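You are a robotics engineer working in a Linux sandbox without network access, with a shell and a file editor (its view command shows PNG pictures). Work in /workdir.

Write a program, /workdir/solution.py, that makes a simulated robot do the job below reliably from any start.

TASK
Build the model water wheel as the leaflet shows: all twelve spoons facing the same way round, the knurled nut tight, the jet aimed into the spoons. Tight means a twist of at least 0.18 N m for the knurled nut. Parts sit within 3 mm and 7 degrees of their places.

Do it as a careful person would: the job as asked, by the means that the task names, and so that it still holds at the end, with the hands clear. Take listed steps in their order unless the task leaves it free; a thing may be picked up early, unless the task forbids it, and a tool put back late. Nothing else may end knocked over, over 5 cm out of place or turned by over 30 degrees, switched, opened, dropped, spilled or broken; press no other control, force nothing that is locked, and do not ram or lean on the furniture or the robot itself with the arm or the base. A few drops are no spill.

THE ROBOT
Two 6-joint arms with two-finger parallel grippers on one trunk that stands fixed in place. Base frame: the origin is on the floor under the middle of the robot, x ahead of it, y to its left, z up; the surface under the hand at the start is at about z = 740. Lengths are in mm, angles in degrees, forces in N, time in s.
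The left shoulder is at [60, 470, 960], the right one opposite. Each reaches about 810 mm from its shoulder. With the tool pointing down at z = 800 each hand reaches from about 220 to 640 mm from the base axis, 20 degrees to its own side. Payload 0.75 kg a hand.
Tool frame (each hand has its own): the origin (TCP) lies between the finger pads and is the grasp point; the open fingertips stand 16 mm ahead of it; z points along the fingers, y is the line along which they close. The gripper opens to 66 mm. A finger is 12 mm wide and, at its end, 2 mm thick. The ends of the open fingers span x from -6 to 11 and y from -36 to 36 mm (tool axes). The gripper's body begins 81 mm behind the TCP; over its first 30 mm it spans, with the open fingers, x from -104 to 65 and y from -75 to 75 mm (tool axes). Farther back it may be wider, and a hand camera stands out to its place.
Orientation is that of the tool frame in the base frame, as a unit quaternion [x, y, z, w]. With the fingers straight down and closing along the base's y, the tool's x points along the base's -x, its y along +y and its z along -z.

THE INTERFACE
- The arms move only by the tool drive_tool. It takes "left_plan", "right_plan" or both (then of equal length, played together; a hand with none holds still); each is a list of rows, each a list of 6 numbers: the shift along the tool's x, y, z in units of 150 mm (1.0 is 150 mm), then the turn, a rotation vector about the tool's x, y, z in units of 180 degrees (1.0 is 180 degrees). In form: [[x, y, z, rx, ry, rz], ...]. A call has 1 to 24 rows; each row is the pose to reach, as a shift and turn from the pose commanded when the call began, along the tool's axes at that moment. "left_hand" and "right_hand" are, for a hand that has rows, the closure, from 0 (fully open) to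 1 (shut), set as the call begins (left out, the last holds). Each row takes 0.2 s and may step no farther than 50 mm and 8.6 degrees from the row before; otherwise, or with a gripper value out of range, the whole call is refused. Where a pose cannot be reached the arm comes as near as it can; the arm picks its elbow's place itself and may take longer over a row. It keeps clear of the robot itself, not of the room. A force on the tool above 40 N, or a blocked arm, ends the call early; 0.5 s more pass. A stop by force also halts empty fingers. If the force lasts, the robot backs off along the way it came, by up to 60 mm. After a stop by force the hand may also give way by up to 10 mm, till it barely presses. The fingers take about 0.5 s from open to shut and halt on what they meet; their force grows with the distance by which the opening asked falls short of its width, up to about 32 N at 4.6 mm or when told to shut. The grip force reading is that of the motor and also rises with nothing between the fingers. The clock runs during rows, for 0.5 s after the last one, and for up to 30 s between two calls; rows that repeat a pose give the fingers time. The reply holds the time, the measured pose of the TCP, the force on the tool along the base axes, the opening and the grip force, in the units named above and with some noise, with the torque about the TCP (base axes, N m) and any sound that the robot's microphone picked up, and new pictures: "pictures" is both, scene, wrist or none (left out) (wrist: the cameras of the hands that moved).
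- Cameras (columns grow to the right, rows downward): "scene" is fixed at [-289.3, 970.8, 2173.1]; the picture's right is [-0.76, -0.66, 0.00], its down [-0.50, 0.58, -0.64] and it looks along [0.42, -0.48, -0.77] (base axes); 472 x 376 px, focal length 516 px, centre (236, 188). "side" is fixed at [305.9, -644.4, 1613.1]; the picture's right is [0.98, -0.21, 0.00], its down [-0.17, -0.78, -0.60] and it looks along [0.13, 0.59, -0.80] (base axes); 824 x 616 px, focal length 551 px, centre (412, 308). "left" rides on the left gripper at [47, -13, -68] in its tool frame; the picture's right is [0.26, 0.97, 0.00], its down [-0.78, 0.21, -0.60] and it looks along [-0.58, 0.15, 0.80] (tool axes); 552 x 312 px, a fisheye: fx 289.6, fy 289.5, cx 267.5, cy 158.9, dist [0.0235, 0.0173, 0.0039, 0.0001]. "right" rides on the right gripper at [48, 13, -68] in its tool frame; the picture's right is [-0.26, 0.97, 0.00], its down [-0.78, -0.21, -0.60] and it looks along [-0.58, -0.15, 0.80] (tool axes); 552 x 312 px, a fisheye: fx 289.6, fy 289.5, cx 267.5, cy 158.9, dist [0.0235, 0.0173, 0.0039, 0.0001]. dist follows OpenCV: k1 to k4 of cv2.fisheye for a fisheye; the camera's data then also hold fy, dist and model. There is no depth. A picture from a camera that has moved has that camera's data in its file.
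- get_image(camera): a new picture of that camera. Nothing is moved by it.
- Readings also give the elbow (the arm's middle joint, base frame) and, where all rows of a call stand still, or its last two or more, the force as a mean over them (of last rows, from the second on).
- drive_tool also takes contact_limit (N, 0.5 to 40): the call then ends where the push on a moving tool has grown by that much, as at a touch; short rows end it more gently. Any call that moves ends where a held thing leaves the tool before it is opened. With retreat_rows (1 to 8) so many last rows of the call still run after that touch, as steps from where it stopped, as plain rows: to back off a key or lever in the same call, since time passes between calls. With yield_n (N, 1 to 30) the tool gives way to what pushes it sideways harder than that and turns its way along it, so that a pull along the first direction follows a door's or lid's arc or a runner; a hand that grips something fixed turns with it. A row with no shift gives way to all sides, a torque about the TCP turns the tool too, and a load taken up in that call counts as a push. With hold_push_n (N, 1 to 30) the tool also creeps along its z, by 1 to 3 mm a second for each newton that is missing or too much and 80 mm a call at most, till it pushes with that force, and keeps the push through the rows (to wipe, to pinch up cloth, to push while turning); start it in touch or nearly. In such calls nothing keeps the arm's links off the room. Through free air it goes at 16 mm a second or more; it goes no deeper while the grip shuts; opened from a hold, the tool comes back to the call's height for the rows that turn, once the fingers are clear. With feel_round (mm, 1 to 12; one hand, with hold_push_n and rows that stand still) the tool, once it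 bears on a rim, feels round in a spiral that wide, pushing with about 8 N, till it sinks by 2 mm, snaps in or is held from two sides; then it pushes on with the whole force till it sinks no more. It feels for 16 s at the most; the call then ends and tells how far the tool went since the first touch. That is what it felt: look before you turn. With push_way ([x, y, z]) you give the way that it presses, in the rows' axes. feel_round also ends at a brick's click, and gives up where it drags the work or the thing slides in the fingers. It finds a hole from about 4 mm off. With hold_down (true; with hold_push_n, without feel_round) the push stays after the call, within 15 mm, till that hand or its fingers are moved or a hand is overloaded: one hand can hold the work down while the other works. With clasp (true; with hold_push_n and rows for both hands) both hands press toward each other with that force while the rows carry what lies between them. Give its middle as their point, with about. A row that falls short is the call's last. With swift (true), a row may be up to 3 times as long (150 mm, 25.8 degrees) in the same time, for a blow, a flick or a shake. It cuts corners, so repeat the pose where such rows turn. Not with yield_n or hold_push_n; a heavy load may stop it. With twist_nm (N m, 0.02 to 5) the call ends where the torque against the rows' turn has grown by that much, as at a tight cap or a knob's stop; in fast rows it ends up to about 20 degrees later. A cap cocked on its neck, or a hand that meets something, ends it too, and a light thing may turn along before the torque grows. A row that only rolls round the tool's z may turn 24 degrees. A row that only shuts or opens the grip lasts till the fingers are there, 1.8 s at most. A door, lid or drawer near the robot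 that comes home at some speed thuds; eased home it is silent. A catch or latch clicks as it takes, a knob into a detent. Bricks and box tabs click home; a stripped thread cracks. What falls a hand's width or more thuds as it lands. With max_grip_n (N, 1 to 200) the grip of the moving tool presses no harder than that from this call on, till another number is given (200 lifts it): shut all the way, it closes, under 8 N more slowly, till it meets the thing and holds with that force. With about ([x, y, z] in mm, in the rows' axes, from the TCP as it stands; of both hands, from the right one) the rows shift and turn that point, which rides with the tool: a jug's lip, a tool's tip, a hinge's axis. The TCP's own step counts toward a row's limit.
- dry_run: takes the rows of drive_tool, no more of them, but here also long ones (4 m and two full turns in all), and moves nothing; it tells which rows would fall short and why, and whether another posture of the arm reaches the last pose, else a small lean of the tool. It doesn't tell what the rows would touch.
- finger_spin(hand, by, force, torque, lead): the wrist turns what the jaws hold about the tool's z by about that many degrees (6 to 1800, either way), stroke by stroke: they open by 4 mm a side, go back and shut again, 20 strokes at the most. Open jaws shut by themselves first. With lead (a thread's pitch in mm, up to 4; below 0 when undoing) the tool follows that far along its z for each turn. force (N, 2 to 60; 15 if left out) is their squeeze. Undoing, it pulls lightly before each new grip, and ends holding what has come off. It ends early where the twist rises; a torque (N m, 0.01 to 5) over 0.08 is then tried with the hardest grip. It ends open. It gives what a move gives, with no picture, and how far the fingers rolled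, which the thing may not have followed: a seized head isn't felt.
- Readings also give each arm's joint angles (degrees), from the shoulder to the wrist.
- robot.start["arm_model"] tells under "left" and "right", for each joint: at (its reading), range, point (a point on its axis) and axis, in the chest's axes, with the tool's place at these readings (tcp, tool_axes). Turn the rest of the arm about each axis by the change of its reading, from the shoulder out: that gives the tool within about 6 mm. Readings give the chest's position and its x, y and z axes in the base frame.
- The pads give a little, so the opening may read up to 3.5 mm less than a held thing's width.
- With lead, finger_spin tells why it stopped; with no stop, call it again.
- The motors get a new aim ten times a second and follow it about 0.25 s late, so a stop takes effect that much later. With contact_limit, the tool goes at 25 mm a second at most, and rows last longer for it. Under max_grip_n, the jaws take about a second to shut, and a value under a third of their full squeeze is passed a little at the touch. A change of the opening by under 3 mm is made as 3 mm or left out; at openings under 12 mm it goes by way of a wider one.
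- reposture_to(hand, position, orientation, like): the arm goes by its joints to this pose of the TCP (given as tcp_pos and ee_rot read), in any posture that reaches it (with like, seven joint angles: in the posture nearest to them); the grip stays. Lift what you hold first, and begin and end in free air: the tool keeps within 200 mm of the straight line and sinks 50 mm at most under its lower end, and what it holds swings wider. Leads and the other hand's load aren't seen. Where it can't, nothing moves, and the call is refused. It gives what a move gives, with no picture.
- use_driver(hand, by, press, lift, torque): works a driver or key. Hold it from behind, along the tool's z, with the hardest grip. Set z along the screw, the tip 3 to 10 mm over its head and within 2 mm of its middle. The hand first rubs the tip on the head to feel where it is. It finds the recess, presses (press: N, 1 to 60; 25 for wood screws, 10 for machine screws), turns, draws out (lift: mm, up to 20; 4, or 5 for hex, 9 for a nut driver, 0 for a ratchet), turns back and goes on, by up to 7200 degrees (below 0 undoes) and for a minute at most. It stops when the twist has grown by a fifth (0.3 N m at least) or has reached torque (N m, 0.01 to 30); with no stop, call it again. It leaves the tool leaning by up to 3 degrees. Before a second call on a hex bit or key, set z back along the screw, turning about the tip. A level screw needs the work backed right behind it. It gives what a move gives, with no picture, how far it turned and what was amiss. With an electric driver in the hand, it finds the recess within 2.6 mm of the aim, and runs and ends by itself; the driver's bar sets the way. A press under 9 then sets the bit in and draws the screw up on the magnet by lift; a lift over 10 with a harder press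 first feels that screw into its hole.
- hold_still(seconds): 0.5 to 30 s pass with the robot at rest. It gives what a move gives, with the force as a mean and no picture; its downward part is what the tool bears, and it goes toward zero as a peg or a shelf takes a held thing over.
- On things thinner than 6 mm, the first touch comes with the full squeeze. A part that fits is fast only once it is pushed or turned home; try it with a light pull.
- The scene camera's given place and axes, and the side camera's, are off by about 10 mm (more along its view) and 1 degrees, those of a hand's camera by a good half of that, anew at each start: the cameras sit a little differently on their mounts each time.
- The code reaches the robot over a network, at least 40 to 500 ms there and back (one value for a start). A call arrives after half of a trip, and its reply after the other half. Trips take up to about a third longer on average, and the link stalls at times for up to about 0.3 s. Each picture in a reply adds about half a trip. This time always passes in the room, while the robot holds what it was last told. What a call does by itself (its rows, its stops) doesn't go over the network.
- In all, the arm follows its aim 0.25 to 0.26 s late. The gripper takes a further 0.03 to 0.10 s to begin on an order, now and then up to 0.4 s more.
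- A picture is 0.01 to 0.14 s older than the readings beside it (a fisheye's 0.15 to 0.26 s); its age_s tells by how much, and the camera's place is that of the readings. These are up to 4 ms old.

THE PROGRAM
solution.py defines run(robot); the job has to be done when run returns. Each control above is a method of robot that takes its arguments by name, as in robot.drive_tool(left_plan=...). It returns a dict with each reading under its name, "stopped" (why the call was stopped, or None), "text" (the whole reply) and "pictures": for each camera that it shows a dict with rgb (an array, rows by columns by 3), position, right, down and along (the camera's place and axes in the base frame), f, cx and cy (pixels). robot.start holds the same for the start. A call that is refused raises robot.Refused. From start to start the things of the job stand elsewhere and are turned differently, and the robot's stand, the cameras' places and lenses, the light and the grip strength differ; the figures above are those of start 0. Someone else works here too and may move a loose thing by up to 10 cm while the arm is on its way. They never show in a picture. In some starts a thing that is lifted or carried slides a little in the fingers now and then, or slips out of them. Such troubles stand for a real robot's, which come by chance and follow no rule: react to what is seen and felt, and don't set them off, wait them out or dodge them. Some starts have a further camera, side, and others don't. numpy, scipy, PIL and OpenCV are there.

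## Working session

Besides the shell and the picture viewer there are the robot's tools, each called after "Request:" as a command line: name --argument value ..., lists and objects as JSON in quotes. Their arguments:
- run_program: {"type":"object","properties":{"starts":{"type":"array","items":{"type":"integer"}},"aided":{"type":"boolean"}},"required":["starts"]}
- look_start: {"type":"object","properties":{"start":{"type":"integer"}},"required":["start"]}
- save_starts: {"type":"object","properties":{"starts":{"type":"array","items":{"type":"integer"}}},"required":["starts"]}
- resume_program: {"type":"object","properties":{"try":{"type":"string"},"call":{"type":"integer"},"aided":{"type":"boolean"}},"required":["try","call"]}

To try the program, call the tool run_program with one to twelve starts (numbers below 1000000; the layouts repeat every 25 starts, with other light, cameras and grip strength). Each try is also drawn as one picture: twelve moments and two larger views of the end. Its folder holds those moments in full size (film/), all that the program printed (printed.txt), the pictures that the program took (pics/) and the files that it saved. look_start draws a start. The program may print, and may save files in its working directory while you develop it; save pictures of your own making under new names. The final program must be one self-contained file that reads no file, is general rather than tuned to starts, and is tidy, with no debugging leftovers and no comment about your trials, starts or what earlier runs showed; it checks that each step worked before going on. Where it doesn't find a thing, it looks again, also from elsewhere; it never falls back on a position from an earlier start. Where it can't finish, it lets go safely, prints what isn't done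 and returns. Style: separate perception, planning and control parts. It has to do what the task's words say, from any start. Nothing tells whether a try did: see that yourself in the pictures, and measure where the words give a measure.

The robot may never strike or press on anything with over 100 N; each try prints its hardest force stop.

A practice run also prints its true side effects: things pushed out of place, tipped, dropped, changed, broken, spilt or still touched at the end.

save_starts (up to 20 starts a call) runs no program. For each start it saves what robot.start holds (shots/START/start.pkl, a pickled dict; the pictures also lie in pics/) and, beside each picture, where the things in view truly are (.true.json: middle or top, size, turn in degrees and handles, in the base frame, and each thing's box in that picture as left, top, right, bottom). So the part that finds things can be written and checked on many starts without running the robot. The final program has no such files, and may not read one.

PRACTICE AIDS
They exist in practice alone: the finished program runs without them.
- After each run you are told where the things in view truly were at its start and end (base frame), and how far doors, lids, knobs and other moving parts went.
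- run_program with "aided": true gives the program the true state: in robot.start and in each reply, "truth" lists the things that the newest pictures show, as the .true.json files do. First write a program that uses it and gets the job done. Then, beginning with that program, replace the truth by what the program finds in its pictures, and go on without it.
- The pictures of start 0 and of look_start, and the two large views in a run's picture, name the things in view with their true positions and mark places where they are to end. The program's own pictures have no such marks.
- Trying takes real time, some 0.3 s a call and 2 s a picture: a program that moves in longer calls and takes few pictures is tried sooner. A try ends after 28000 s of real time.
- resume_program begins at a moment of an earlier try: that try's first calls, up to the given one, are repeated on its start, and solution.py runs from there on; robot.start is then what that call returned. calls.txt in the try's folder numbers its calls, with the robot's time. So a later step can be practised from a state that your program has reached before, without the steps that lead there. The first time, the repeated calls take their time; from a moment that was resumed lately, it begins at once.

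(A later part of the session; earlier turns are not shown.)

```bash
cd /workdir; cat src/10_base.py src/20_shapes.py src/30_kit.py
```

```text
"""Builds the model water wheel with two arms.

Lengths are in mm and angles in degrees. A pose is a 4 x 4 matrix. The file has these parts: geometry, the models
of the kit and of the robot, perception, planning, control, and the steps of the job.
"""
import contextlib
import copy
import itertools
from collections import namedtuple
from functools import cache, cached_property, partial

import cv2
import numpy as np
from scipy import fft, ndimage, optimize
from scipy.spatial.transform import Rotation

cv2.setNumThreads(1)

# ----------------------------------------------------------------------------------------------------------------
# Geometry
# ----------------------------------------------------------------------------------------------------------------

UP = np.array([0.0, 0.0, 1.0])


def shift(x, y=None, z=None):
    pose = np.eye(4)
    pose[:3, 3] = x if y is None else (x, y, z)
    return pose


def about_axis(axis, angle):
    c, s = np.cos(np.radians(angle)), np.sin(np.radians(angle))
    i, j = (axis + 1) % 3, (axis + 2) % 3
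    pose = np.eye(4)
    pose[i, i], pose[i, j], pose[j, i], pose[j, j] = c, -s, s, c
    return pose


def rx(angle):
    return about_axis(0, angle)


def ry(angle):
    return about_axis(1, angle)


def rz(angle):
    return about_axis(2, angle)


def inverse(pose):
    out = np.eye(4)
    out[:3, :3] = pose[:3, :3].T
    out[:3, 3] = -pose[:3, :3].T @ pose[:3, 3]
    return out


def apply(pose, points):
    return np.asarray(points) @ pose[:3, :3].T + pose[:3, 3]


def apply_each(poses, points):
    """Points at each of several poses."""
    poses = np.asarray(poses)
    return points @ poses[..., :3, :3].swapaxes(-1, -2) + poses[..., None, :3, 3]


def unit(vectors):
    vectors = np.asarray(vectors)
    return vectors / (np.sqrt((vectors * vectors).sum(-1, keepdims=True)) + 1e-12)


def cross(a, b):
    return a[..., [1, 2, 0]] * b[..., [2, 0, 1]] - a[..., [2, 0, 1]] * b[..., [1, 2, 0]]


def dot(a, b):
    return np.einsum('...i,...i->...', a, b)


def wrap(angle, period=360.0):
    return (angle + period / 2) % period - period / 2


def heading(vector):
    return np.degrees(np.arctan2(vector[1], vector[0]))


def levelled(pose):
    return shift(pose[:3, 3]) @ rz(heading(pose[:2, 0]))


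def angle_between(a, b):
    return np.degrees(np.arccos(np.clip(unit(a) @ unit(b), -1, 1)))


def nudge(step):
    """The pose of a step (shift, rotation vector in degrees)."""
    pose = shift(step[:3])
    pose[:3, :3] = cv2.Rodrigues(np.radians(np.asarray(step[3:], float)))[0]
    return pose


def step_of(pose):
    """The inverse of nudge."""
    return np.r_[pose[:3, 3], Rotation.from_matrix(pose[:3, :3]).as_rotvec(degrees=True)]


def step_between(a, b):
    """The step from pose a to pose b, along the axes of a."""
    return step_of(inverse(a) @ b)


def adjoint(pose):
    """Carries a small step along the axes of the pose into the frame in which the pose is given."""
    rot, out = pose[:3, :3], np.zeros((6, 6))
    out[:3, :3] = out[3:, 3:] = rot
    out[:3, 3:] = np.radians(cross(pose[:3, 3], rot.T).T)
    return out


def turn_about(point, turn):
    return shift(point) @ turn @ shift(-np.asarray(point))


def level_moves(point, xs, ys, yaws):
    """All moves in the plane by these shifts, and by these turns about a point."""
    turns = [turn_about(point, rz(yaw)) for yaw in yaws]
    return np.array([shift(x, y, 0) @ turn for x, y, turn in itertools.product(xs, ys, turns)])


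def turn_onto(a, b):
    """The least turn that takes direction a to direction b."""
    return nudge(np.r_[0, 0, 0, unit(cross(np.asarray(a, float), np.asarray(b, float))) * angle_between(a, b)])


def poses_between(a, b, count):
    """Poses on the straight way from a to b, without a."""
    step = step_between(a, b)
    return [a @ nudge(step * (k + 1) / count) for k in range(count)]
# ----------------------------------------------------------------------------------------------------------------
# Shapes
# ----------------------------------------------------------------------------------------------------------------

FIELD_REACH = 15.0


class Solid:
    """A body given by a test for inner points and by points on its edges.

    An edge point has a tangent (zero on a smooth surface) and the normals on its two sides.
    """

    def __init__(self, rows, inside):
        self.points, self.tangents, self.first, self.second = (np.concatenate(part) for part in zip(*rows))
        self.inside = inside

    def placed(self, pose):
        """The solid after a move, which may also stretch it."""
        back = np.linalg.inv(pose)
        row = (apply(pose, self.points), unit(self.tangents @ pose[:3, :3].T),
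               unit(self.first @ back[:3, :3]), unit(self.second @ back[:3, :3]))
        return Solid([row], lambda points: self.inside(apply(back, points)))


def area_test(loops):
    """A test for points of the plane inside the first loop and outside the others."""
    low = loops[0].min(0) - 1
    size = np.ceil((loops[0].max(0) + 1 - low) * 4).astype(int)
    area = np.zeros(size[::-1], np.uint8)
    cv2.fillPoly(area, [np.round((loop - low) * 64).astype(np.int32) for loop in loops], 1, shift=4)

    def test(a, b):
        cols = np.clip(np.round((a - low[0]) * 4).astype(int), 0, size[0] - 1)
        rows = np.clip(np.round((b - low[1]) * 4).astype(int), 0, size[1] - 1)
        return area[rows, cols] > 0
    return test


def sides_of(loop, hole=False):
    """For each side of a plane loop: its ends, its outward normal, the normal before it, and if it starts sharp."""
    after = np.roll(loop, -1, 0)
    counter_clockwise = (loop[:, 0] * after[:, 1] - loop[:, 1] * after[:, 0]).sum() > 0
    normals = unit((after - loop)[:, ::-1] * [1, -1]) * (1 if counter_clockwise != hole else -1)
    before = np.roll(normals, 1, 0)
    return zip(loop, after, normals, before, dot(normals, before) < 0.93)


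def spaced(a, b, spacing):
    count = max(1, int(round(np.linalg.norm(np.subtract(b, a)) / spacing)))
    return np.asarray(a, float) + np.outer((np.arange(count) + 0.5) / count, np.subtract(b, a))


def edge_row(points, tangent, first, second):
    return tuple(np.broadcast_to(np.asarray(part, float), points.shape) for part in (points, tangent, first, second))


def prism(loops, low, high, spacing=2.5):
    """An outline with holes, drawn out along z."""
    loops = [np.array(loop, float) for loop in loops]
    rows = []
    for index, loop in enumerate(loops):
        for a, b, normal, before, sharp in sides_of(loop, index > 0):
            for z, cap in ((low, -UP), (high, UP)):
                rows.append(edge_row(spaced([*a, z], [*b, z], spacing), unit([*(b - a), 0]), [*normal, 0], cap))
            rows.append(edge_row(spaced([*a, low], [*a, high], spacing), UP * sharp, [*normal, 0], [*before, 0]))
    test = area_test(loops)
    return Solid(rows, lambda p: test(p[:, 0], p[:, 1]) & (p[:, 2] >= low) & (p[:, 2] <= high))


def lathe(profile, spacing=2.5):
    """A closed profile (radius, height) turned about z."""
    profile = np.array(profile, float)
    rows = []

    def ring(vector, angles):
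        return np.c_[vector[0] * np.cos(angles), vector[0] * np.sin(angles), np.full(len(angles), vector[1])]

    for a, b, normal, before, sharp in sides_of(profile):
        if a[0] > 0:
            angles = np.linspace(0, 2 * np.pi, max(8, int(round(2 * np.pi * a[0] / spacing))), endpoint=False)
            rows.append((ring(a, angles), ring([sharp, 0], angles + np.pi / 2), ring(normal, angles),
                         ring(before, angles)))
        if abs(normal[0]) > 0.02 and a[0] + b[0] > 0 and np.linalg.norm(b - a) > 1.2:
            angles = np.linspace(0, 2 * np.pi, 36, endpoint=False)
            for point in spaced(a, b, spacing):
                rows.append((ring(point, angles), np.zeros((36, 3)), ring(normal, angles - np.pi / 36),
                             ring(normal, angles + np.pi / 36)))
    test = area_test([profile])
    return Solid(rows, lambda p: test(np.hypot(p[:, 0], p[:, 1]), p[:, 2]))


def loft(sections, spacing=2.5):
    """A body through rectangles (z, least x, most x, least y, most y), given by falling z."""
    sections = np.array(sections, float)
    loops = [np.array([(a, c, z), (b, c, z), (b, d, z), (a, d, z)]) for z, a, b, c, d in sections]
    rows = []
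    for index, (upper, lower) in enumerate(zip(loops, loops[1:])):
        along = np.roll(upper, -1, 0) - upper
        normals = unit(cross(lower - upper, along))
        for k in range(4):
            rows.append(edge_row(spaced(upper[k], lower[k], spacing), unit(lower[k] - upper[k]), normals[k],
                                 normals[k - 1]))
            if index == 0:
                rim = spaced(upper[k], upper[k] + along[k], spacing / 2)
                rows.append(edge_row(rim, unit(along[k]), normals[k], UP))

    def inside(points):
        a, b, c, d = (np.interp(-points[:, 2], -sections[:, 0], bound) for bound in sections.T[1:])
        x, y, z = points.T
        return (x >= a) & (x <= b) & (y >= c) & (y <= d) & (z <= sections[0, 0]) & (z >= sections[-1, 0])
    return Solid(rows, inside)


def rectangle(length, width, x=0.0, y=0.0):
    return [(x + a * length / 2, y + b * width / 2) for a, b in ((-1, -1), (1, -1), (1, 1), (-1, 1))]


def circle(radius, count=24):
    angles = np.linspace(0, 2 * np.pi, count, endpoint=False)
    return radius * np.c_[np.cos(angles), np.sin(angles)]


def block(length, width, low, high, x=0.0, y=0.0, spacing=2.5):
    return prism([rectangle(length, width, x, y)], low, high, spacing)


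def tube(inner, outer, low, high, spacing=2.5):
    return lathe([(inner, low), (outer, low), (outer, high), (inner, high)], spacing)


def depths_in(grid, most):
    """For each cell of a grid, how many cells away the nearest one is that is not set, up to a most."""
    flat = np.array([cv2.distanceTransform(np.uint8(layer), cv2.DIST_L2, cv2.DIST_MASK_PRECISE) for layer in grid])
    across = -np.square(np.arange(-most, most + 1.0))[:, None, None]
    return np.sqrt(ndimage.grey_erosion(np.square(np.minimum(flat, most)), structure=across))


def one_per_cell(points, size):
    """The number of the first point in each cell of a grid."""
    return np.unique((points // size).astype(int) @ [1 << 20, 1 << 10, 1], return_index=True)[1]


class Shape:
    """A rigid thing made of solids: its edges, and the space that it fills."""

    def __init__(self, name, solids, cell=1.0, mass=0.0):
        self.name, self.solids, self.cell, self.mass = name, solids, cell, mass
        self.points, self.tangents, self.first, self.second = (
            np.concatenate([getattr(solid, name) for solid in solids]).astype(np.float32)
            for name in ('points', 'tangents', 'first', 'second'))
        self.sharp = self.tangents.any(1)
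        self.low, self.high = self.points.min(0) - 2 * cell, self.points.max(0) + 2 * cell
        self.centre = (self.low + self.high) / 2
        self.radius = float(np.linalg.norm(self.points - self.centre, axis=1).max())

    @cached_property
    def filled(self):
        grid = np.zeros(np.ceil((self.high - self.low) / self.cell).astype(int), bool)
        for solid in self.solids:
            first = ((solid.points.min(0) - self.low) / self.cell - 1).astype(int)
            last = np.minimum(((solid.points.max(0) - self.low) / self.cell + 2).astype(int), grid.shape)
            part = grid[tuple(slice(a, b) for a, b in zip(first, last))]
            cells = np.indices(part.shape[1:]).reshape(2, -1).T
            for index, layer in enumerate(part):
                points = (np.c_[np.full(len(cells), index), cells] + first + 0.5) * self.cell + self.low
                layer |= solid.inside(points).reshape(layer.shape)
        return grid

    @cached_property
    def skin(self):
        """Points that cover the surface."""
        cells = np.argwhere(self.filled & ~ndimage.binary_erosion(self.filled))
        kept = one_per_cell(cells * self.cell, 3)
        return np.r_[(cells[kept] + 0.5) * self.cell + self.low, self.points[self.sharp]].astype(np.float32)

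    @cached_property
    def outline(self):
        """Fewer points of the surface, a few hundred, with the outermost among them."""
        points = self.skin[np.argsort(-np.linalg.norm(self.skin - self.centre, axis=1))]
        return points[one_per_cell(points, self.radius / 9)]

    @cached_property
    def corners(self):
        """The outermost points in some directions."""
        ways = np.array(list(itertools.product((-1, 0, 1), repeat=3))) + 0.01
        return self.points[np.unique((self.points @ ways.T).argmax(0))]

    @cached_property
    def inner(self):
        """Some points spread through the inside."""
        cells = np.argwhere(self.filled)
        return (cells[np.random.default_rng(0).integers(len(cells), size=200)] + 0.5) * self.cell + self.low

    @cached_property
    def field(self):
        """The distance to the surface (below zero inside), on a grid that reaches beyond the shape."""
        margin = int(np.ceil(FIELD_REACH / self.cell))
        grid = np.pad(self.filled, margin)
        return np.where(grid, 0.5 - depths_in(grid, margin + 1), depths_in(~grid, margin + 1) - 0.5) * self.cell

    def distances(self, points):
        """How far points are from the surface; FIELD_REACH at the most."""
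        cells = (points - self.low) / self.cell + np.ceil(FIELD_REACH / self.cell) - 0.5
        near = ((cells > 0) & (cells < np.array(self.field.shape) - 1)).all(-1)
        out = np.full(near.shape, FIELD_REACH)
        out[near] = np.minimum(ndimage.map_coordinates(self.field, cells[near].T, order=1), FIELD_REACH)
        return out

    def holds(self, points):
        cells = ((points - self.low) / self.cell).astype(np.int32)
        np.clip(cells, 0, np.array(self.filled.shape) - 1, out=cells)
        return self.filled[cells[..., 0], cells[..., 1], cells[..., 2]]

    def hides(self, points, eye):
        """Which points are behind the shape as seen from the eye (all in the shape's frame)."""
        way = unit(eye - points).astype(np.float32)
        with np.errstate(divide='ignore', invalid='ignore'):
            a, b = (self.low - points) / way, (self.high - points) / way
        enter, leave = np.maximum(np.minimum(a, b).max(1), 1.2), np.maximum(a, b).min(1)
        hidden = np.zeros(len(points), bool)
        rays = np.flatnonzero(leave > enter)
        if len(rays):
            lengths = (leave - enter)[rays]
            steps = np.linspace(0, 1, int(np.clip(lengths.max() / 2, 3, 32)), dtype=np.float32) ** 1.4
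            along = enter[rays, None] + lengths[:, None] * steps
            hidden[rays] = self.holds(points[rays, None] + way[rays, None] * along[..., None]).any(1)
        return hidden

    def edges(self, eye, most=None):
        """The edge points seen from the eye (in the shape's frame): their numbers, and the way across the edge."""
        sight = unit(eye.astype(np.float32) - self.points)
        first, second = dot(self.first, sight), dot(self.second, sight)
        ids = np.flatnonzero((first * second < 0) | (self.sharp & (first > 0) & (second > 0)))
        if most and len(ids) > 1.5 * most:
            ids = ids[np.linspace(0, len(ids) - 1, int(1.5 * most)).astype(int)]
        sight, middle = sight[ids], self.first[ids] + self.second[ids]
        across = np.where(self.sharp[ids, None], cross(self.tangents[ids], sight),
                          middle - dot(middle, sight)[:, None] * sight)
        across *= np.where(dot(across, middle) < 0, -1, 1)[:, None]
        clear = self.first[ids] * (first[ids, None] > -0.1) + self.second[ids] * (second[ids, None] > -0.1)
        seen = (dot(across, across) > 0.05) & ~self.hides(self.points[ids] + 0.9 * self.cell * clear, eye)
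        return ids[seen], unit(across[seen])
# ----------------------------------------------------------------------------------------------------------------
# The kit
# ----------------------------------------------------------------------------------------------------------------

TABLE = 740.0
MAT = 10.0
SLOTS = 12
BOSS_TOP, AXLE_TOP, SOCKET_TOP = 33.6, 106.0, 39.0
SOCKET, HOLDER = (-93.3, 104.4), (22.3, -88.1)
CRADLES = list(itertools.product((-103.4, 26.6), range(-100, 101, 40)))
FLANGE_TOP, SLOT_FLOOR, DRUM_TOP, THREAD_TOP, HUB_TOP = 5.8, 8.3, 21.85, 52.0, 69.0
COVER_TOP, WASHER_HEIGHT, NUT_HEIGHT, PULLEY_HEIGHT, PEG_LENGTH = 16.0, 8.0, 12.0, 18.0, 18.2
THREAD_START, PITCH = 46.3, 2.0
ROOT_RADIUS, STEM_HEIGHT, STEM_WIDTH = 35.25, 13.8, 6.1
LEAFLET_WIDTH, LEAFLET_FACE = 420.0, shift(0, 0, 4) @ ry(29.5)


def rack_shape():
    solids = [block(299, 259, 0, MAT, spacing=5)]
    for x, y in CRADLES:
        solids.append(block(43.2, 18.2, MAT, MAT + 5.7, x, y, 3))
        solids += [block(9.8, 4.4, MAT + 5.7, MAT + 12.5, x - 3.5, y + side, 3) for side in (-5.87, 5.87)]
    return Shape('rack', solids, 1.5)


def tray_shape():
    holder = prism([rectangle(40.2, 40.2, *HOLDER), rectangle(18.6, 18.6, *HOLDER)], MAT, MAT + 20)
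    pegs = [tube(0, radius, MAT, MAT + height).placed(shift(x, y, 0))
            for x, y, radius, height in ((-45, -29.9, 10.4, 8.2), (-115.3, -37.8, 4.9, 6.5), (105.3, -92, 7, 8.1))]
    return Shape('tray', [block(299.7, 260, 0, MAT, spacing=5), holder, *pegs], 2.0)


def stand_shape():
    board = 19.3
    return Shape('stand', [
        block(240, 260, 0, board, spacing=5), lathe([(0, board), (30, board), (22, BOSS_TOP), (0, BOSS_TOP)]),
        lathe([(0, BOSS_TOP), (5.9, BOSS_TOP), (5.9, 100.6), (3.2, AXLE_TOP), (0, AXLE_TOP)]),
        prism([rectangle(39.4, 39.4, *SOCKET), rectangle(18.8, 18.8, *SOCKET)], board, SOCKET_TOP)], 2.0)


def hub_shape():
    drum, neck, pocket, inner, outer, bore = 52.05, 3.36, 6.28, 34.9, 42.55, 6.0
    slot = [(outer, -neck), (outer, -pocket), (inner, -pocket), (inner, pocket), (outer, pocket), (outer, neck)]
    first = np.arcsin(neck / drum)
    rim = [(drum * np.cos(a), drum * np.sin(a)) for a in np.linspace(first, 2 * np.pi / SLOTS - first, 5)]
    outline = np.concatenate([np.array(slot + rim) @ rz(360 / SLOTS * k)[:2, :2].T for k in range(SLOTS)])
    return Shape('hub', [tube(bore, 76.3, 0, FLANGE_TOP, 3.5), tube(bore, drum, FLANGE_TOP, SLOT_FLOOR, 3.5),
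                         prism([outline], SLOT_FLOOR, DRUM_TOP),
                         tube(bore, 11.8, DRUM_TOP, 37.4), tube(bore, 11.8, 37.4, THREAD_TOP),
                         prism([rectangle(16.5, 16.5), circle(bore, 18)], THREAD_TOP, HUB_TOP)], mass=0.17)


def spoon_shape():
    """Along x from the root; it stands in the wheel with z up, and its bowl opens towards -y."""
    width, length, depth, wall = 13.65, 15.8, 10.3, 1.8
    angles = np.radians(np.linspace(0, 90, 8))
    profile = np.r_[np.c_[np.sin(angles) * width, -np.cos(angles) * depth],
                    np.c_[np.sin(angles) * (width - wall), -np.cos(angles) * (depth - wall)][::-1]]
    bowl = lathe(profile, 2).placed(shift(59.5, -3.5, 0) @ np.diag([length / width, 1, 1, 1]) @ rx(90))
    half = STEM_HEIGHT / 2
    return Shape('spoon', [block(7, 12, -half, half, 3.5, spacing=1.5),
                           block(36.4, STEM_WIDTH, -half, half, 25.2, spacing=2), bowl], 0.75, 0.045)


def pulley_shape():
    half, hole = PULLEY_HEIGHT / 2, rectangle(17.3, 17.3)
    return Shape('pulley', [prism([circle(27, 60), hole], -half, 3.5 - half),
                            prism([circle(22, 48), hole], 3.5 - half, half - 3.5),
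                            prism([circle(27, 60), hole], half - 3.5, half)])


def nozzle_shape():
    """A block on a square peg; the jet leaves along x."""
    return Shape('nozzle', [block(24.1, 25, 0, 28.8, spacing=2), block(18.1, 18.1, -PEG_LENGTH, 0, spacing=2),
                            lathe([(0, 0), (10, 0), (3.8, 22.3), (0, 22.3)], 2).placed(shift(12, 0, 15.6) @ ry(90)),
                            tube(0, 5.7, 0, 13.1, 2).placed(shift(-12, 0, 15.6) @ ry(-90))])


RACK, TRAY, STAND, HUB = rack_shape(), tray_shape(), stand_shape(), hub_shape()
SPOON, PULLEY, NOZZLE = spoon_shape(), pulley_shape(), nozzle_shape()
BOWL, SQUARE = Shape('bowl', SPOON.solids[-1:], SPOON.cell), Shape('square', HUB.solids[-1:])
PADDLE = Shape('paddle', [block(24, STEM_WIDTH, -STEM_HEIGHT / 2, STEM_HEIGHT / 2, 31.4, spacing=2), *BOWL.solids])
WASHER = Shape('washer', [tube(6.2, 20, -WASHER_HEIGHT / 2, WASHER_HEIGHT / 2, 2)])
NUT = Shape('nut', [tube(12, 22.4, -NUT_HEIGHT / 2, NUT_HEIGHT / 2, 2)])
COVER = Shape('cover', [lathe([(12, 0), (52.1, 0), (52.1, 3.8), (23.8, 3.8), (23.8, COVER_TOP), (12, COVER_TOP)])])
WHEEL = Shape('wheel', [lathe([(0, 0), (100, 2), (110.6, 15), (108, 22), (102, 27.3), (95, 28.8), (28, 26), (27, 70),
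                               (0, 70)], 8)], 1.5)
LEAFLET = Shape('leaflet', [block(2, LEAFLET_WIDTH, 0, 297, 1, spacing=8).placed(LEAFLET_FACE)], 5.0)

# Where the kit keeps parts, by their shape and that of the mat.
HOMES = {(SPOON, RACK): [shift(x - 18.1, y, MAT + 14.4) for x, y in CRADLES],
         (NOZZLE, TRAY): [shift(*HOLDER, MAT + 20) @ rz(yaw) for yaw in range(0, 360, 90)]}
```

```bash
cd /workdir; cat src/35_robot.py src/38_scene.py src/40_view.py
```

```text
# ----------------------------------------------------------------------------------------------------------------
# The robot
# ----------------------------------------------------------------------------------------------------------------

LEFT, RIGHT = 'left', 'right'
INWARD = {LEFT: -1, RIGHT: 1}
SHOULDERS = {LEFT: np.array([60.0, 470.0, 960.0]), RIGHT: np.array([60.0, -470.0, 960.0])}
ELBOW, FOREARM, HAND = np.array([60.0, 0.0, 300.0]), 300.0, 199.8
LEAST_JOINTS = np.array([-110.0, -85.0, 28.0, -125.0, 13.0, -173.0])
MOST_JOINTS = np.array([110.0, 69.5, 165.0, 125.0, 120.0, 173.0])
JOINT_SLACK = np.array([10.0, 1.5, 9.0, 10.0, 5.0, 2.0])
JOINT_AXES = np.array([2, 1, 1, 2, 1, 2])
FULL_GAP = 66.0


def joint_frames(side, joints):
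    """The frames of the six joints, each after its turn, and that of the tool."""
    frames = [shift(SHOULDERS[side]) @ rz(joints[0])]
    for link in (ry(joints[1]), shift(ELBOW) @ ry(joints[2]), shift(0, 0, FOREARM) @ rz(joints[3]), ry(joints[4]),
                 rz(joints[5]), shift(0, 0, HAND)):
        frames.append(frames[-1] @ link)
    return np.array(frames)


def tool_pose(side, joints):
    return joint_frames(side, joints)[-1]


def solve_joints(side, poses):
    """The joint angles for poses of the tool, with the elbow up and the wrist bent down; NaN where it is too far."""
    wrist = poses[..., :3, 3] - HAND * poses[..., :3, 2] - SHOULDERS[side]
    upper, crook = np.linalg.norm(ELBOW), np.arctan2(ELBOW[0], ELBOW[2])
    cosine = (dot(wrist, wrist) - upper ** 2 - FOREARM ** 2) / (2 * upper * FOREARM)
    bend = np.arccos(np.where(abs(cosine) <= 1, cosine, np.nan))
    swing = np.arctan2(wrist[..., 1], wrist[..., 0])
    lift = (np.arctan2(np.hypot(wrist[..., 0], wrist[..., 1]), wrist[..., 2])
            - np.arctan2(FOREARM * np.sin(bend), upper + FOREARM * cosine))
    level = np.stack([np.cos(swing), np.sin(swing), 0 * swing], -1)
    along = level * np.sin(lift + bend)[..., None] + UP * np.cos(lift + bend)[..., None]
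    sideways = cross(UP, level)
    turn = np.stack([cross(sideways, along), sideways, along], -2) @ poses[..., :3, :3]
    return np.degrees(np.stack([swing, lift - crook, bend + crook, np.arctan2(turn[..., 1, 2], turn[..., 0, 2]),
                                np.arccos(np.clip(turn[..., 2, 2], -1, 1)),
                                np.arctan2(turn[..., 2, 1], -turn[..., 2, 0])], -1))


def joint_room(joints, slack=0.0):
    """How far the joints are from the ends of the ranges that are planned with, or from some slack beyond."""
    return np.nan_to_num((np.minimum(joints - LEAST_JOINTS, MOST_JOINTS - joints) + slack).min(-1), nan=-180.0)


def weight_torques(side, joints, load=0.0):
    """The torques (N m) that the arm's own weight and a load (kg) put on its joints."""
    frames = joint_frames(side, joints)
    axes, torques = frames[np.arange(6), :3, JOINT_AXES], np.zeros(6)
    for link, mass, centre in ((1, 0.8, ELBOW / 2), (2, 0.7, (0, 0, 170)), (4, 0.15, (0, 0, 45)),
                               (5, 0.65, (-12, 0, 100)), (5, load, (0, 0, HAND + 15))):
        levers = apply(frames[link], centre) - frames[:link + 1, :3, 3]
        torques[:link + 1] -= 9.81e-3 * mass * cross(axes[:link + 1], levers)[:, 2]
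    return torques


def sag_and_friction(side, joints, load):
    """How far (degrees) the joints hang below their commands, and how far friction holds them back."""
    torques = weight_torques(side, joints, load)
    return (np.array([0, 0.22, -0.1, 0, 0, 0]) + [0, 0.175, 0.12, 0.8, 0.6, 0] * torques,
            np.array([0.16, 0.55, 0.25, 0.14, 0.26, 0.18]) + [0, 0.095, 0.05, 0, 0, 0] * abs(torques))


def pointing(bearing, lean, roll):
    """The tool's orientation: down, leaning out along a bearing, and rolled about its own z."""
    return rz(bearing) @ ry(180 - lean) @ rz(roll)


def bearing_of(side, point):
    return heading(point - SHOULDERS[side])


FINGER_SECTIONS = np.array([(15.15, -1.43, 8.59, 0.16, 1.39), (-36, -20.1, 18.42, 5.4, 25), (-47, -25, 28.5, 6, 28),
                            (-62, -29, 29, 6, 28.5), (-81, -24, 24, 6, 28.5)])
FINGER = Shape('finger', [loft(FINGER_SECTIONS)])
FINGER_END = Shape('finger', [loft(FINGER_SECTIONS[:2], 2.0)], 0.5)
PALM = Shape('palm', [block(56, 150, -115, -81, spacing=14), block(80, 70, -200, -115, spacing=16),
                      block(45, 54, -115, -56, 43, spacing=12), block(80, 54, -135, -81, -64, spacing=14)], 3.0)
ARM_LINK = Shape('forearm', [block(70, 80, 0, FOREARM + 30, spacing=25)], 5.0)


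def finger_ring(z, count=4):
    """Points round a finger at one height."""
    a, b, c, d = (np.interp(-z, -FINGER_SECTIONS[:, 0], bound) for bound in FINGER_SECTIONS.T[1:])
    along = np.linspace(a, b, count)
    return np.c_[np.r_[along, b, along[::-1], a], np.repeat([c, (c + d) / 2, d, (c + d) / 2], [count, 1, count, 1]),
                 np.full(2 * count + 2, z)]


FINGER_RINGS = np.array([finger_ring(z)
                         for z in (15.1, 12, 9, 5, 1, -4, -9, -15, -21, -28, -36, -42, -47, -55, -62, -72)])
FINGER_POINTS = FINGER_RINGS.reshape(-1, 3)
FINGER_SLABS = np.concatenate([FINGER_RINGS[:-2], FINGER_RINGS[1:-1]], 1)


def finger_poses(gap):
    """Where the two fingers are in the tool's frame; the second is the mirror image of the first."""
    return shift(0, gap / 2, 0), np.diag([1.0, -1.0, 1.0, 1.0]) @ shift(0, gap / 2, 0)


def finger_points(gap):
    return np.concatenate([apply(pose, FINGER_POINTS) for pose in finger_poses(gap)])
# ----------------------------------------------------------------------------------------------------------------
# The scene
# ----------------------------------------------------------------------------------------------------------------

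# The part of the table that the arms reach, and the top edge of the counter at its right end; from the mats' middle.
TABLE_EDGES = np.array([[-215.0, -612.0], [400.0, 612.0]])
COUNTER_SIDE, COUNTER_TOP = -630.0, 880.0


class Trouble(Exception):
    """A step did not go as it should."""


class Astray(Trouble):
    """A thing is not where the scene has it."""

    def __init__(self, thing, message):
        super().__init__(message)
        self.thing = thing


class Thing:
    """A shape at a pose.

    merit says how well the pictures bore it out, base is the thing on which it is seated, and riders are things
    (in its own frame) that are taken as one with it.
    """

    def __init__(self, shape, pose, base=None, riders=()):
        self.shape, self.pose, self.base, self.riders, self.merit = shape, pose, base, riders, 1.0

    def at(self, pose):
        return Thing(self.shape, pose, riders=self.riders)

    def pieces(self):
        return [self] + [rider.at(self.pose @ rider.pose) for rider in self.riders]

    @property
    def place(self):
        return self.pose[:3, 3]

    @property
    def centre(self):
        return apply(self.pose, self.shape.centre)


def distances_to(things, points):
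    """How far points are from the nearest of the things, up to FIELD_REACH."""
    flat = points.reshape(-1, 3)
    gaps, (x, y, z) = np.full(len(flat), FIELD_REACH), np.ascontiguousarray(flat.T)
    for thing in things:
        centre = thing.centre
        reach = abs(thing.pose[:3, :3]) @ (thing.shape.high - thing.shape.low) / 2 + FIELD_REACH
        near = np.flatnonzero(abs(z - centre[2]) < reach[2])
        near = near[(abs(x[near] - centre[0]) < reach[0]) & (abs(y[near] - centre[1]) < reach[1])]
        if len(near):
            gaps[near] = np.minimum(gaps[near], thing.shape.distances(apply(inverse(thing.pose), flat[near])))
    return gaps.reshape(points.shape[:-1])


class Scene:
    """What is known of the table. Till it has been surveyed, the hands stay above all that may be on it.

    middle is the point between the two mats, and leaflet is the pose of the leaflet's foot.
    """

    def __init__(self):
        self.things = []
        self.floor = TABLE + AXLE_TOP + 5
        self.middle, self.leaflet = np.array([400.0, -40.0]), shift(575, -40, TABLE)

    def furnish(self, rack, tray, stand, leaflet):
        self.things += [rack, tray, stand]
        self.floor, self.middle, self.leaflet = TABLE, (rack.place + tray.place)[:2] / 2, leaflet.pose

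    @property
    def bounds(self):
        return self.middle + TABLE_EDGES

    @property
    def stand(self):
        return self.all(STAND)[0]

    def all(self, shape):
        return [thing for thing in self.things if thing.shape is shape]

    def loose(self, shape):
        return [thing for thing in self.all(shape) if thing.base is None]

    def seated(self, shape):
        return [thing for thing in self.all(shape) if thing.base is not None]

    def without(self, *things):
        return [thing for thing in self.things if thing not in things]

    def at_place(self, shape, pose):
        """The things of a shape, seated or loose, that take up the place of one at a pose."""
        centre = apply(pose, shape.centre)
        return [thing for thing in self.all(shape) if np.linalg.norm(thing.centre - centre) < 15]

    def set_place(self, shape, pose, *things):
        """Notes what things of a shape there are at a place."""
        self.things[:] = self.without(*self.at_place(shape, pose)) + list(things)

    def on_table(self, points):
        low, high = self.bounds + [[15], [-15]]
        return ((low < points[..., :2]) & (points[..., :2] < high)).all(-1)

    def on_wheel(self, thing):
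        offset = thing.centre - self.stand.place
        return np.linalg.norm(offset[:2]) < 110 and offset[2] > BOSS_TOP

    def borne_by(self, base):
        """All that is seated on a thing, or on what is seated on it."""
        own = [thing for thing in self.things if thing.base is base]
        return own + [thing for one in own for thing in self.borne_by(one)]

    def laden(self, base):
        """A copy of a thing, with all that it bears as its riders."""
        riders = [thing.at(inverse(base.pose) @ thing.pose) for thing in self.borne_by(base)]
        return Thing(base.shape, base.pose, riders=riders)

    def move(self, base, pose):
        """Moves a thing, and all that it bears."""
        move = pose @ inverse(base.pose)
        for thing in self.borne_by(base):
            thing.pose = move @ thing.pose
        base.pose = pose

    def move_base(self, base, pose):
        """Moves the stand, or the hub and the stand with it."""
        self.move(self.stand, shift(pose[:3, 3] - base.place) @ self.stand.pose)
        self.move(base, pose)

    def off_leaflet(self, points):
        """How far points are from the space in which the leaflet leans."""
        local = apply(inverse(self.leaflet @ LEAFLET_FACE), points)
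        return np.maximum(-local[..., 0], abs(local[..., 1]) - LEAFLET_WIDTH / 2) - 6

    def room(self, points, things):
        """How far points are from the furniture, the robot's body, the leaflet and some things."""
        x, y, z = np.moveaxis(points, -1, 0)
        beside = y - self.middle[1] - COUNTER_SIDE
        counter = np.maximum(beside, z - COUNTER_TOP + np.minimum(beside + 60, 0))
        platform = np.maximum(x - 196, z - 848)
        shoulders = np.maximum.reduce([x - 174, abs(abs(y) - SHOULDERS[LEFT][1]) - 112, z - 915])
        fixtures = np.minimum.reduce([z - self.floor, counter, platform, shoulders, self.off_leaflet(points)])
        return np.minimum(fixtures, distances_to(things, points))
# ----------------------------------------------------------------------------------------------------------------
# Perception: pictures, and models laid over them
# ----------------------------------------------------------------------------------------------------------------

FAINT = 0.025
Trace = namedtuple('Trace', 'ids points across pixels steps')
Match = namedtuple('Match', 'slopes offsets weights')
Colour = namedtuple('Colour', 'light red yellow burnt')


class Calibration:
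    """How an arm and its camera truly lie, given what is read.

    The errors are those of the six joints, a step of the shoulder, and a step of the camera on its mount. wood is
    the table's colour as this camera sees it.
    """

    SD = np.r_[0.8, 0.8, 0.8, 3, 2.5, 3, 4, 4, 4, 0.4, 0.4, 0.05, 5, 5, 5, 0.6, 0.6, 0.6]
    GIVE = np.array([0, 0, -0.04, -0.2, -0.28, 0])

    def __init__(self, side, mount):
        self.side, self.mount, self.errors = side, mount, np.zeros(18)
        self.wood = np.zeros(3, np.float32)

    @property
    def base(self):
        return turn_about(SHOULDERS[self.side], nudge(self.errors[6:12]))

    @property
    def eye(self):
        """The camera's pose in the tool's frame."""
        return self.mount @ nudge(self.errors[12:])

    def frames(self, joints):
        bent = joints + self.errors[:6] + self.GIVE * weight_torques(self.side, joints)
        return self.base @ joint_frames(self.side, bent)

    def tool(self, joints):
        return self.frames(joints)[-1]

    def rough_joints(self, poses):
        """The readings at which the tool is at these poses, without the give of the wrist."""
        return solve_joints(self.side, inverse(self.base) @ np.asarray(poses)) - self.errors[:6]

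    def joints(self, pose):
        rough = self.rough_joints(pose)
        return rough - self.GIVE * weight_torques(self.side, rough)

    def slopes(self, joints):
        """The step of the camera (in the base frame) for each of the errors."""
        frames = self.frames(joints)
        turns = [adjoint(frame)[:, 3 + axis] for frame, axis in zip(frames, JOINT_AXES)]
        return np.c_[np.transpose(turns), adjoint(shift(SHOULDERS[self.side])), adjoint(frames[-1] @ self.eye)]


class View:
    """A picture of a hand's camera. free marks where its own fingers are not; blinds are things held before it."""

    def __init__(self, picture, calibration, joints, gap):
        self.rgb = np.ascontiguousarray(picture['rgb'][..., :3])
        self.focal = np.array([picture['f'], picture['fy']])
        self.middle = np.array([picture['cx'], picture['cy']])
        self.lens = np.array(picture['dist'])
        self.calibration, self.joints, self.gap = calibration, joints, gap
        self.tensors, self.blinds = {}, []
        self.locate()

    @property
    def place(self):
        return self.pose[:3, 3]

    def locate(self, margin=3):
        self.tool = self.calibration.tool(self.joints)
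        self.pose = self.tool @ self.calibration.eye
        self.free = np.ones(self.rgb.shape[:2], np.uint8)
        for pose in finger_poses(self.gap):
            for slab in np.round(self.pixels(apply(self.tool @ pose, FINGER_SLABS))).astype(np.int32):
                cv2.fillConvexPoly(self.free, cv2.convexHull(slab), 0)
        self.free = cv2.erode(self.free, np.ones((2 * margin + 1,) * 2), borderValue=0)

    def bend(self, angle):
        square, k = angle * angle, self.lens
        return 1 + square * (k[0] + square * (k[1] + square * (k[2] + square * k[3])))

    def pixels(self, points):
        local = (points - self.place) @ self.pose[:3, :3]
        radius = np.hypot(local[..., 0], local[..., 1]) + 1e-9
        angle = np.arctan2(radius, local[..., 2])
        return self.middle + self.focal * local[..., :2] * (angle * self.bend(angle) / radius)[..., None]

    def shows(self, pixels):
        return sample(self.free, pixels, cv2.INTER_NEAREST) > 0

    def colours(self, rgb):
        """Brightness, red over green and green over blue, as logarithms, and less those of the table's wood."""
        mix = np.array([[0.35, 0.45, 0.2], [1.6, -1.6, 0], [0, 0.8, -0.8]], np.float32)
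        return cv2.transform(np.log(rgb.astype(np.float32) + 18), mix) - self.calibration.wood

    def tinted(self, rgb, tint):
        """How much some pixels have a tint. Those that are burnt are too bright to show their true hue."""
        return tint(Colour(*np.moveaxis(self.colours(rgb), -1, 0), ramp(rgb[..., 1].astype(np.float32), 205, 230)))

    def tensor(self, blur):
        """How sharply the picture changes, and in which way (as a doubled angle)."""
        if blur not in self.tensors:
            smooth = cv2.GaussianBlur(self.colours(self.rgb), (0, 0), blur)
            gx, gy = (cv2.Sobel(smooth, -1, a, 1 - a, scale=np.hypot(blur, 1) / 8) for a in (1, 0))
            total = np.ones((1, 3), np.float32)
            self.tensors[blur] = cv2.merge([cv2.transform(gx * gx - gy * gy, total), cv2.transform(2 * gx * gy, total)])
        return self.tensors[blur]


def ramp(values, low, high):
    return np.clip((values - low) / (high - low), 0, 1)


def sample(image, pixels, how=cv2.INTER_LINEAR):
    """The image's values at any array of pixels; zero outside."""
    flat = pixels.reshape(-1, 2).astype(np.float32)
    padded = np.zeros((len(flat) // 512 + 1, 512, 2), np.float32)
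    padded.reshape(-1, 2)[:len(flat)] = flat
    values = cv2.remap(image, padded, None, how).reshape((-1,) + image.shape[2:])
    return values[:len(flat)].reshape(pixels.shape[:-1] + image.shape[2:])


def in_line(view, a, b):
    """Whether two things may overlap in a view."""
    ways = [thing.centre - view.place for thing in (a, b)]
    sizes = [np.arcsin(min(1.0, thing.shape.radius / np.linalg.norm(way))) for thing, way in zip((a, b), ways)]
    return angle_between(*ways) < np.degrees(sum(sizes))


def unhidden(view, thing, points, others):
    """Which points of a thing are not behind one of the others."""
    seen = np.ones(len(points), bool)
    for other in (*others, *view.blinds):
        if other is not thing and seen.any() and in_line(view, thing, other):
            back = inverse(other.pose)
            seen[seen] = ~other.shape.hides(apply(back, points[seen] + 1.5 * UP), apply(back, view.place))
    return seen


def trace_edges(view, thing, others=(), most=None):
    """Where the edges of a thing should show in a view. A step is one pixel across the edge."""
    ids, across = thing.shape.edges(apply(inverse(thing.pose), view.place), most)
    points = apply(thing.pose, thing.shape.points[ids])
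    pixels = view.pixels(points)
    seen = view.shows(pixels)
    seen[seen] = unhidden(view, thing, points[seen], others)
    points, pixels, across = points[seen], pixels[seen], across[seen] @ thing.pose[:3, :3].T
    reach = np.linalg.norm(points - view.place, axis=1, keepdims=True) / view.focal[0]
    return Trace(ids[seen], points, across / reach, pixels, view.pixels(points + across * reach) - pixels)


def edge_strength(view, pixels, steps, blur):
    way = unit(steps)
    tensor = sample(view.tensor(blur), pixels)
    along = tensor[..., 0] * (way[..., 0] ** 2 - way[..., 1] ** 2) + tensor[..., 1] * 2 * way[..., 0] * way[..., 1]
    return np.sqrt(np.maximum(2 * along - np.hypot(tensor[..., 0], tensor[..., 1]), 0))


def edge_scores(views, thing, moves):
    """How well a thing's edges lie on those of the views, roughly, after each of some small moves."""
    scores = np.zeros(len(moves))
    for view in views:
        trace = trace_edges(view, thing, most=200)
        for part in np.array_split(np.arange(len(moves)), len(moves) // 1000 + 1):
            pixels = view.pixels(apply_each(moves[part], trace.points))
            strength = edge_strength(view, pixels, trace.steps, 2.0) * view.shows(pixels)
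            scores[part] += (strength / (strength + 0.05)).sum(1)
    return scores


def match_edges(view, trace, spread):
    """For each traced point, the three best edges of the picture nearby; spread (pixels) is how far off it may be."""
    blur = 0.8 if spread < 2.5 else 2.0
    stride = max(0.5, blur / 2)
    count = np.ceil((2.5 * spread + 1) / stride) + 1
    offsets = np.arange(-count, count + 1) * stride
    pixels = trace.pixels[:, None] + trace.steps[:, None] * offsets[:, None]
    strength = edge_strength(view, pixels, trace.steps[:, None], blur)
    left, here, right = strength[:, :-2], strength[:, 1:-1], strength[:, 2:]
    peaks = here * ((here > left) & (here >= right) & view.shows(pixels[:, 1:-1]))
    best = np.argsort(-peaks, axis=1)[:, :3]
    left, here, right, peaks = (np.take_along_axis(a, best, 1) for a in (left, here, right, peaks))
    fine = np.clip(0.5 * (right - left) / np.maximum(2 * here - left - right, 1e-6), -0.5, 0.5)
    slopes = np.c_[trace.across, np.radians(cross(trace.points, trace.across))]
    return Match(slopes, offsets[best + 1] + fine * stride, peaks ** 2 / (peaks ** 2 + FAINT ** 2))


def best_step(blocks, sd, gone, spread):
    """The change of some unknowns that lays traced points on their edges.

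    A block is a match, the unknowns that bear on it, and the step in the base frame that each of them causes.
    """
    step = np.zeros(len(gone))
    blocks = [(match, columns, match.slopes @ steps) for match, columns, steps in blocks]
    for narrowing in (1.0, 0.85, 0.7, 0.6):
        matrix, pull = np.diag(1 / np.square(sd)), -gone / np.square(sd)
        for match, columns, slopes in blocks:
            misses = (match.offsets - (slopes @ step[columns])[:, None]) / (spread * narrowing)
            likely = match.weights * np.exp(-0.5 * misses ** 2)
            share = slopes.T / ((likely.sum(1) + 0.25) * (4 + spread ** 2))
            matrix[np.ix_(columns, columns)] += (share * likely.sum(1)) @ slopes
            pull[columns] += share @ (likely * match.offsets).sum(1)
        step = np.linalg.solve(matrix, pull)
    return step


def trace_all(views, thing, others, most):
    """The traces of a thing and of its riders, each with its view."""
    pieces = thing.pieces()
    others = [other for other in others if other is not thing] + pieces
    traces = [(view, trace_edges(view, piece, others, most)) for view in views for piece in pieces]
    return [(view, trace) for view, trace in traces if len(trace.ids)]


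def align(views, thing, sd, spreads, others=(), pivot=None, most=300):
    """A copy of the thing, moved till its edges lie on those of the pictures. Each spread is one round.

    sd says how far it may be off, as a step along the axes of the pivot (by default upright, at the thing's centre).
    """
    pivot = shift(thing.centre) if pivot is None else pivot
    others = [other for other in others if other is not thing]
    found, gone = thing.at(thing.pose), np.zeros(6)
    for spread in spreads:
        steps = adjoint(shift(apply(pivot, gone[:3]) - pivot[:3, 3]) @ pivot)
        blocks = [(match_edges(view, trace, spread), np.arange(6), steps)
                  for view, trace in trace_all(views, found, others, most)]
        gone = gone + best_step(blocks, sd, gone, spread)
        found.pose = pivot @ nudge(gone) @ inverse(pivot) @ thing.pose
    return found


def support(view, trace, slack=1.0):
    """For each traced point, how clearly (0 to 1) the picture has an edge there."""
    match = match_edges(view, trace, slack)
    return (match.weights * np.exp(-0.5 * (match.offsets / slack) ** 2)).max(1)
```

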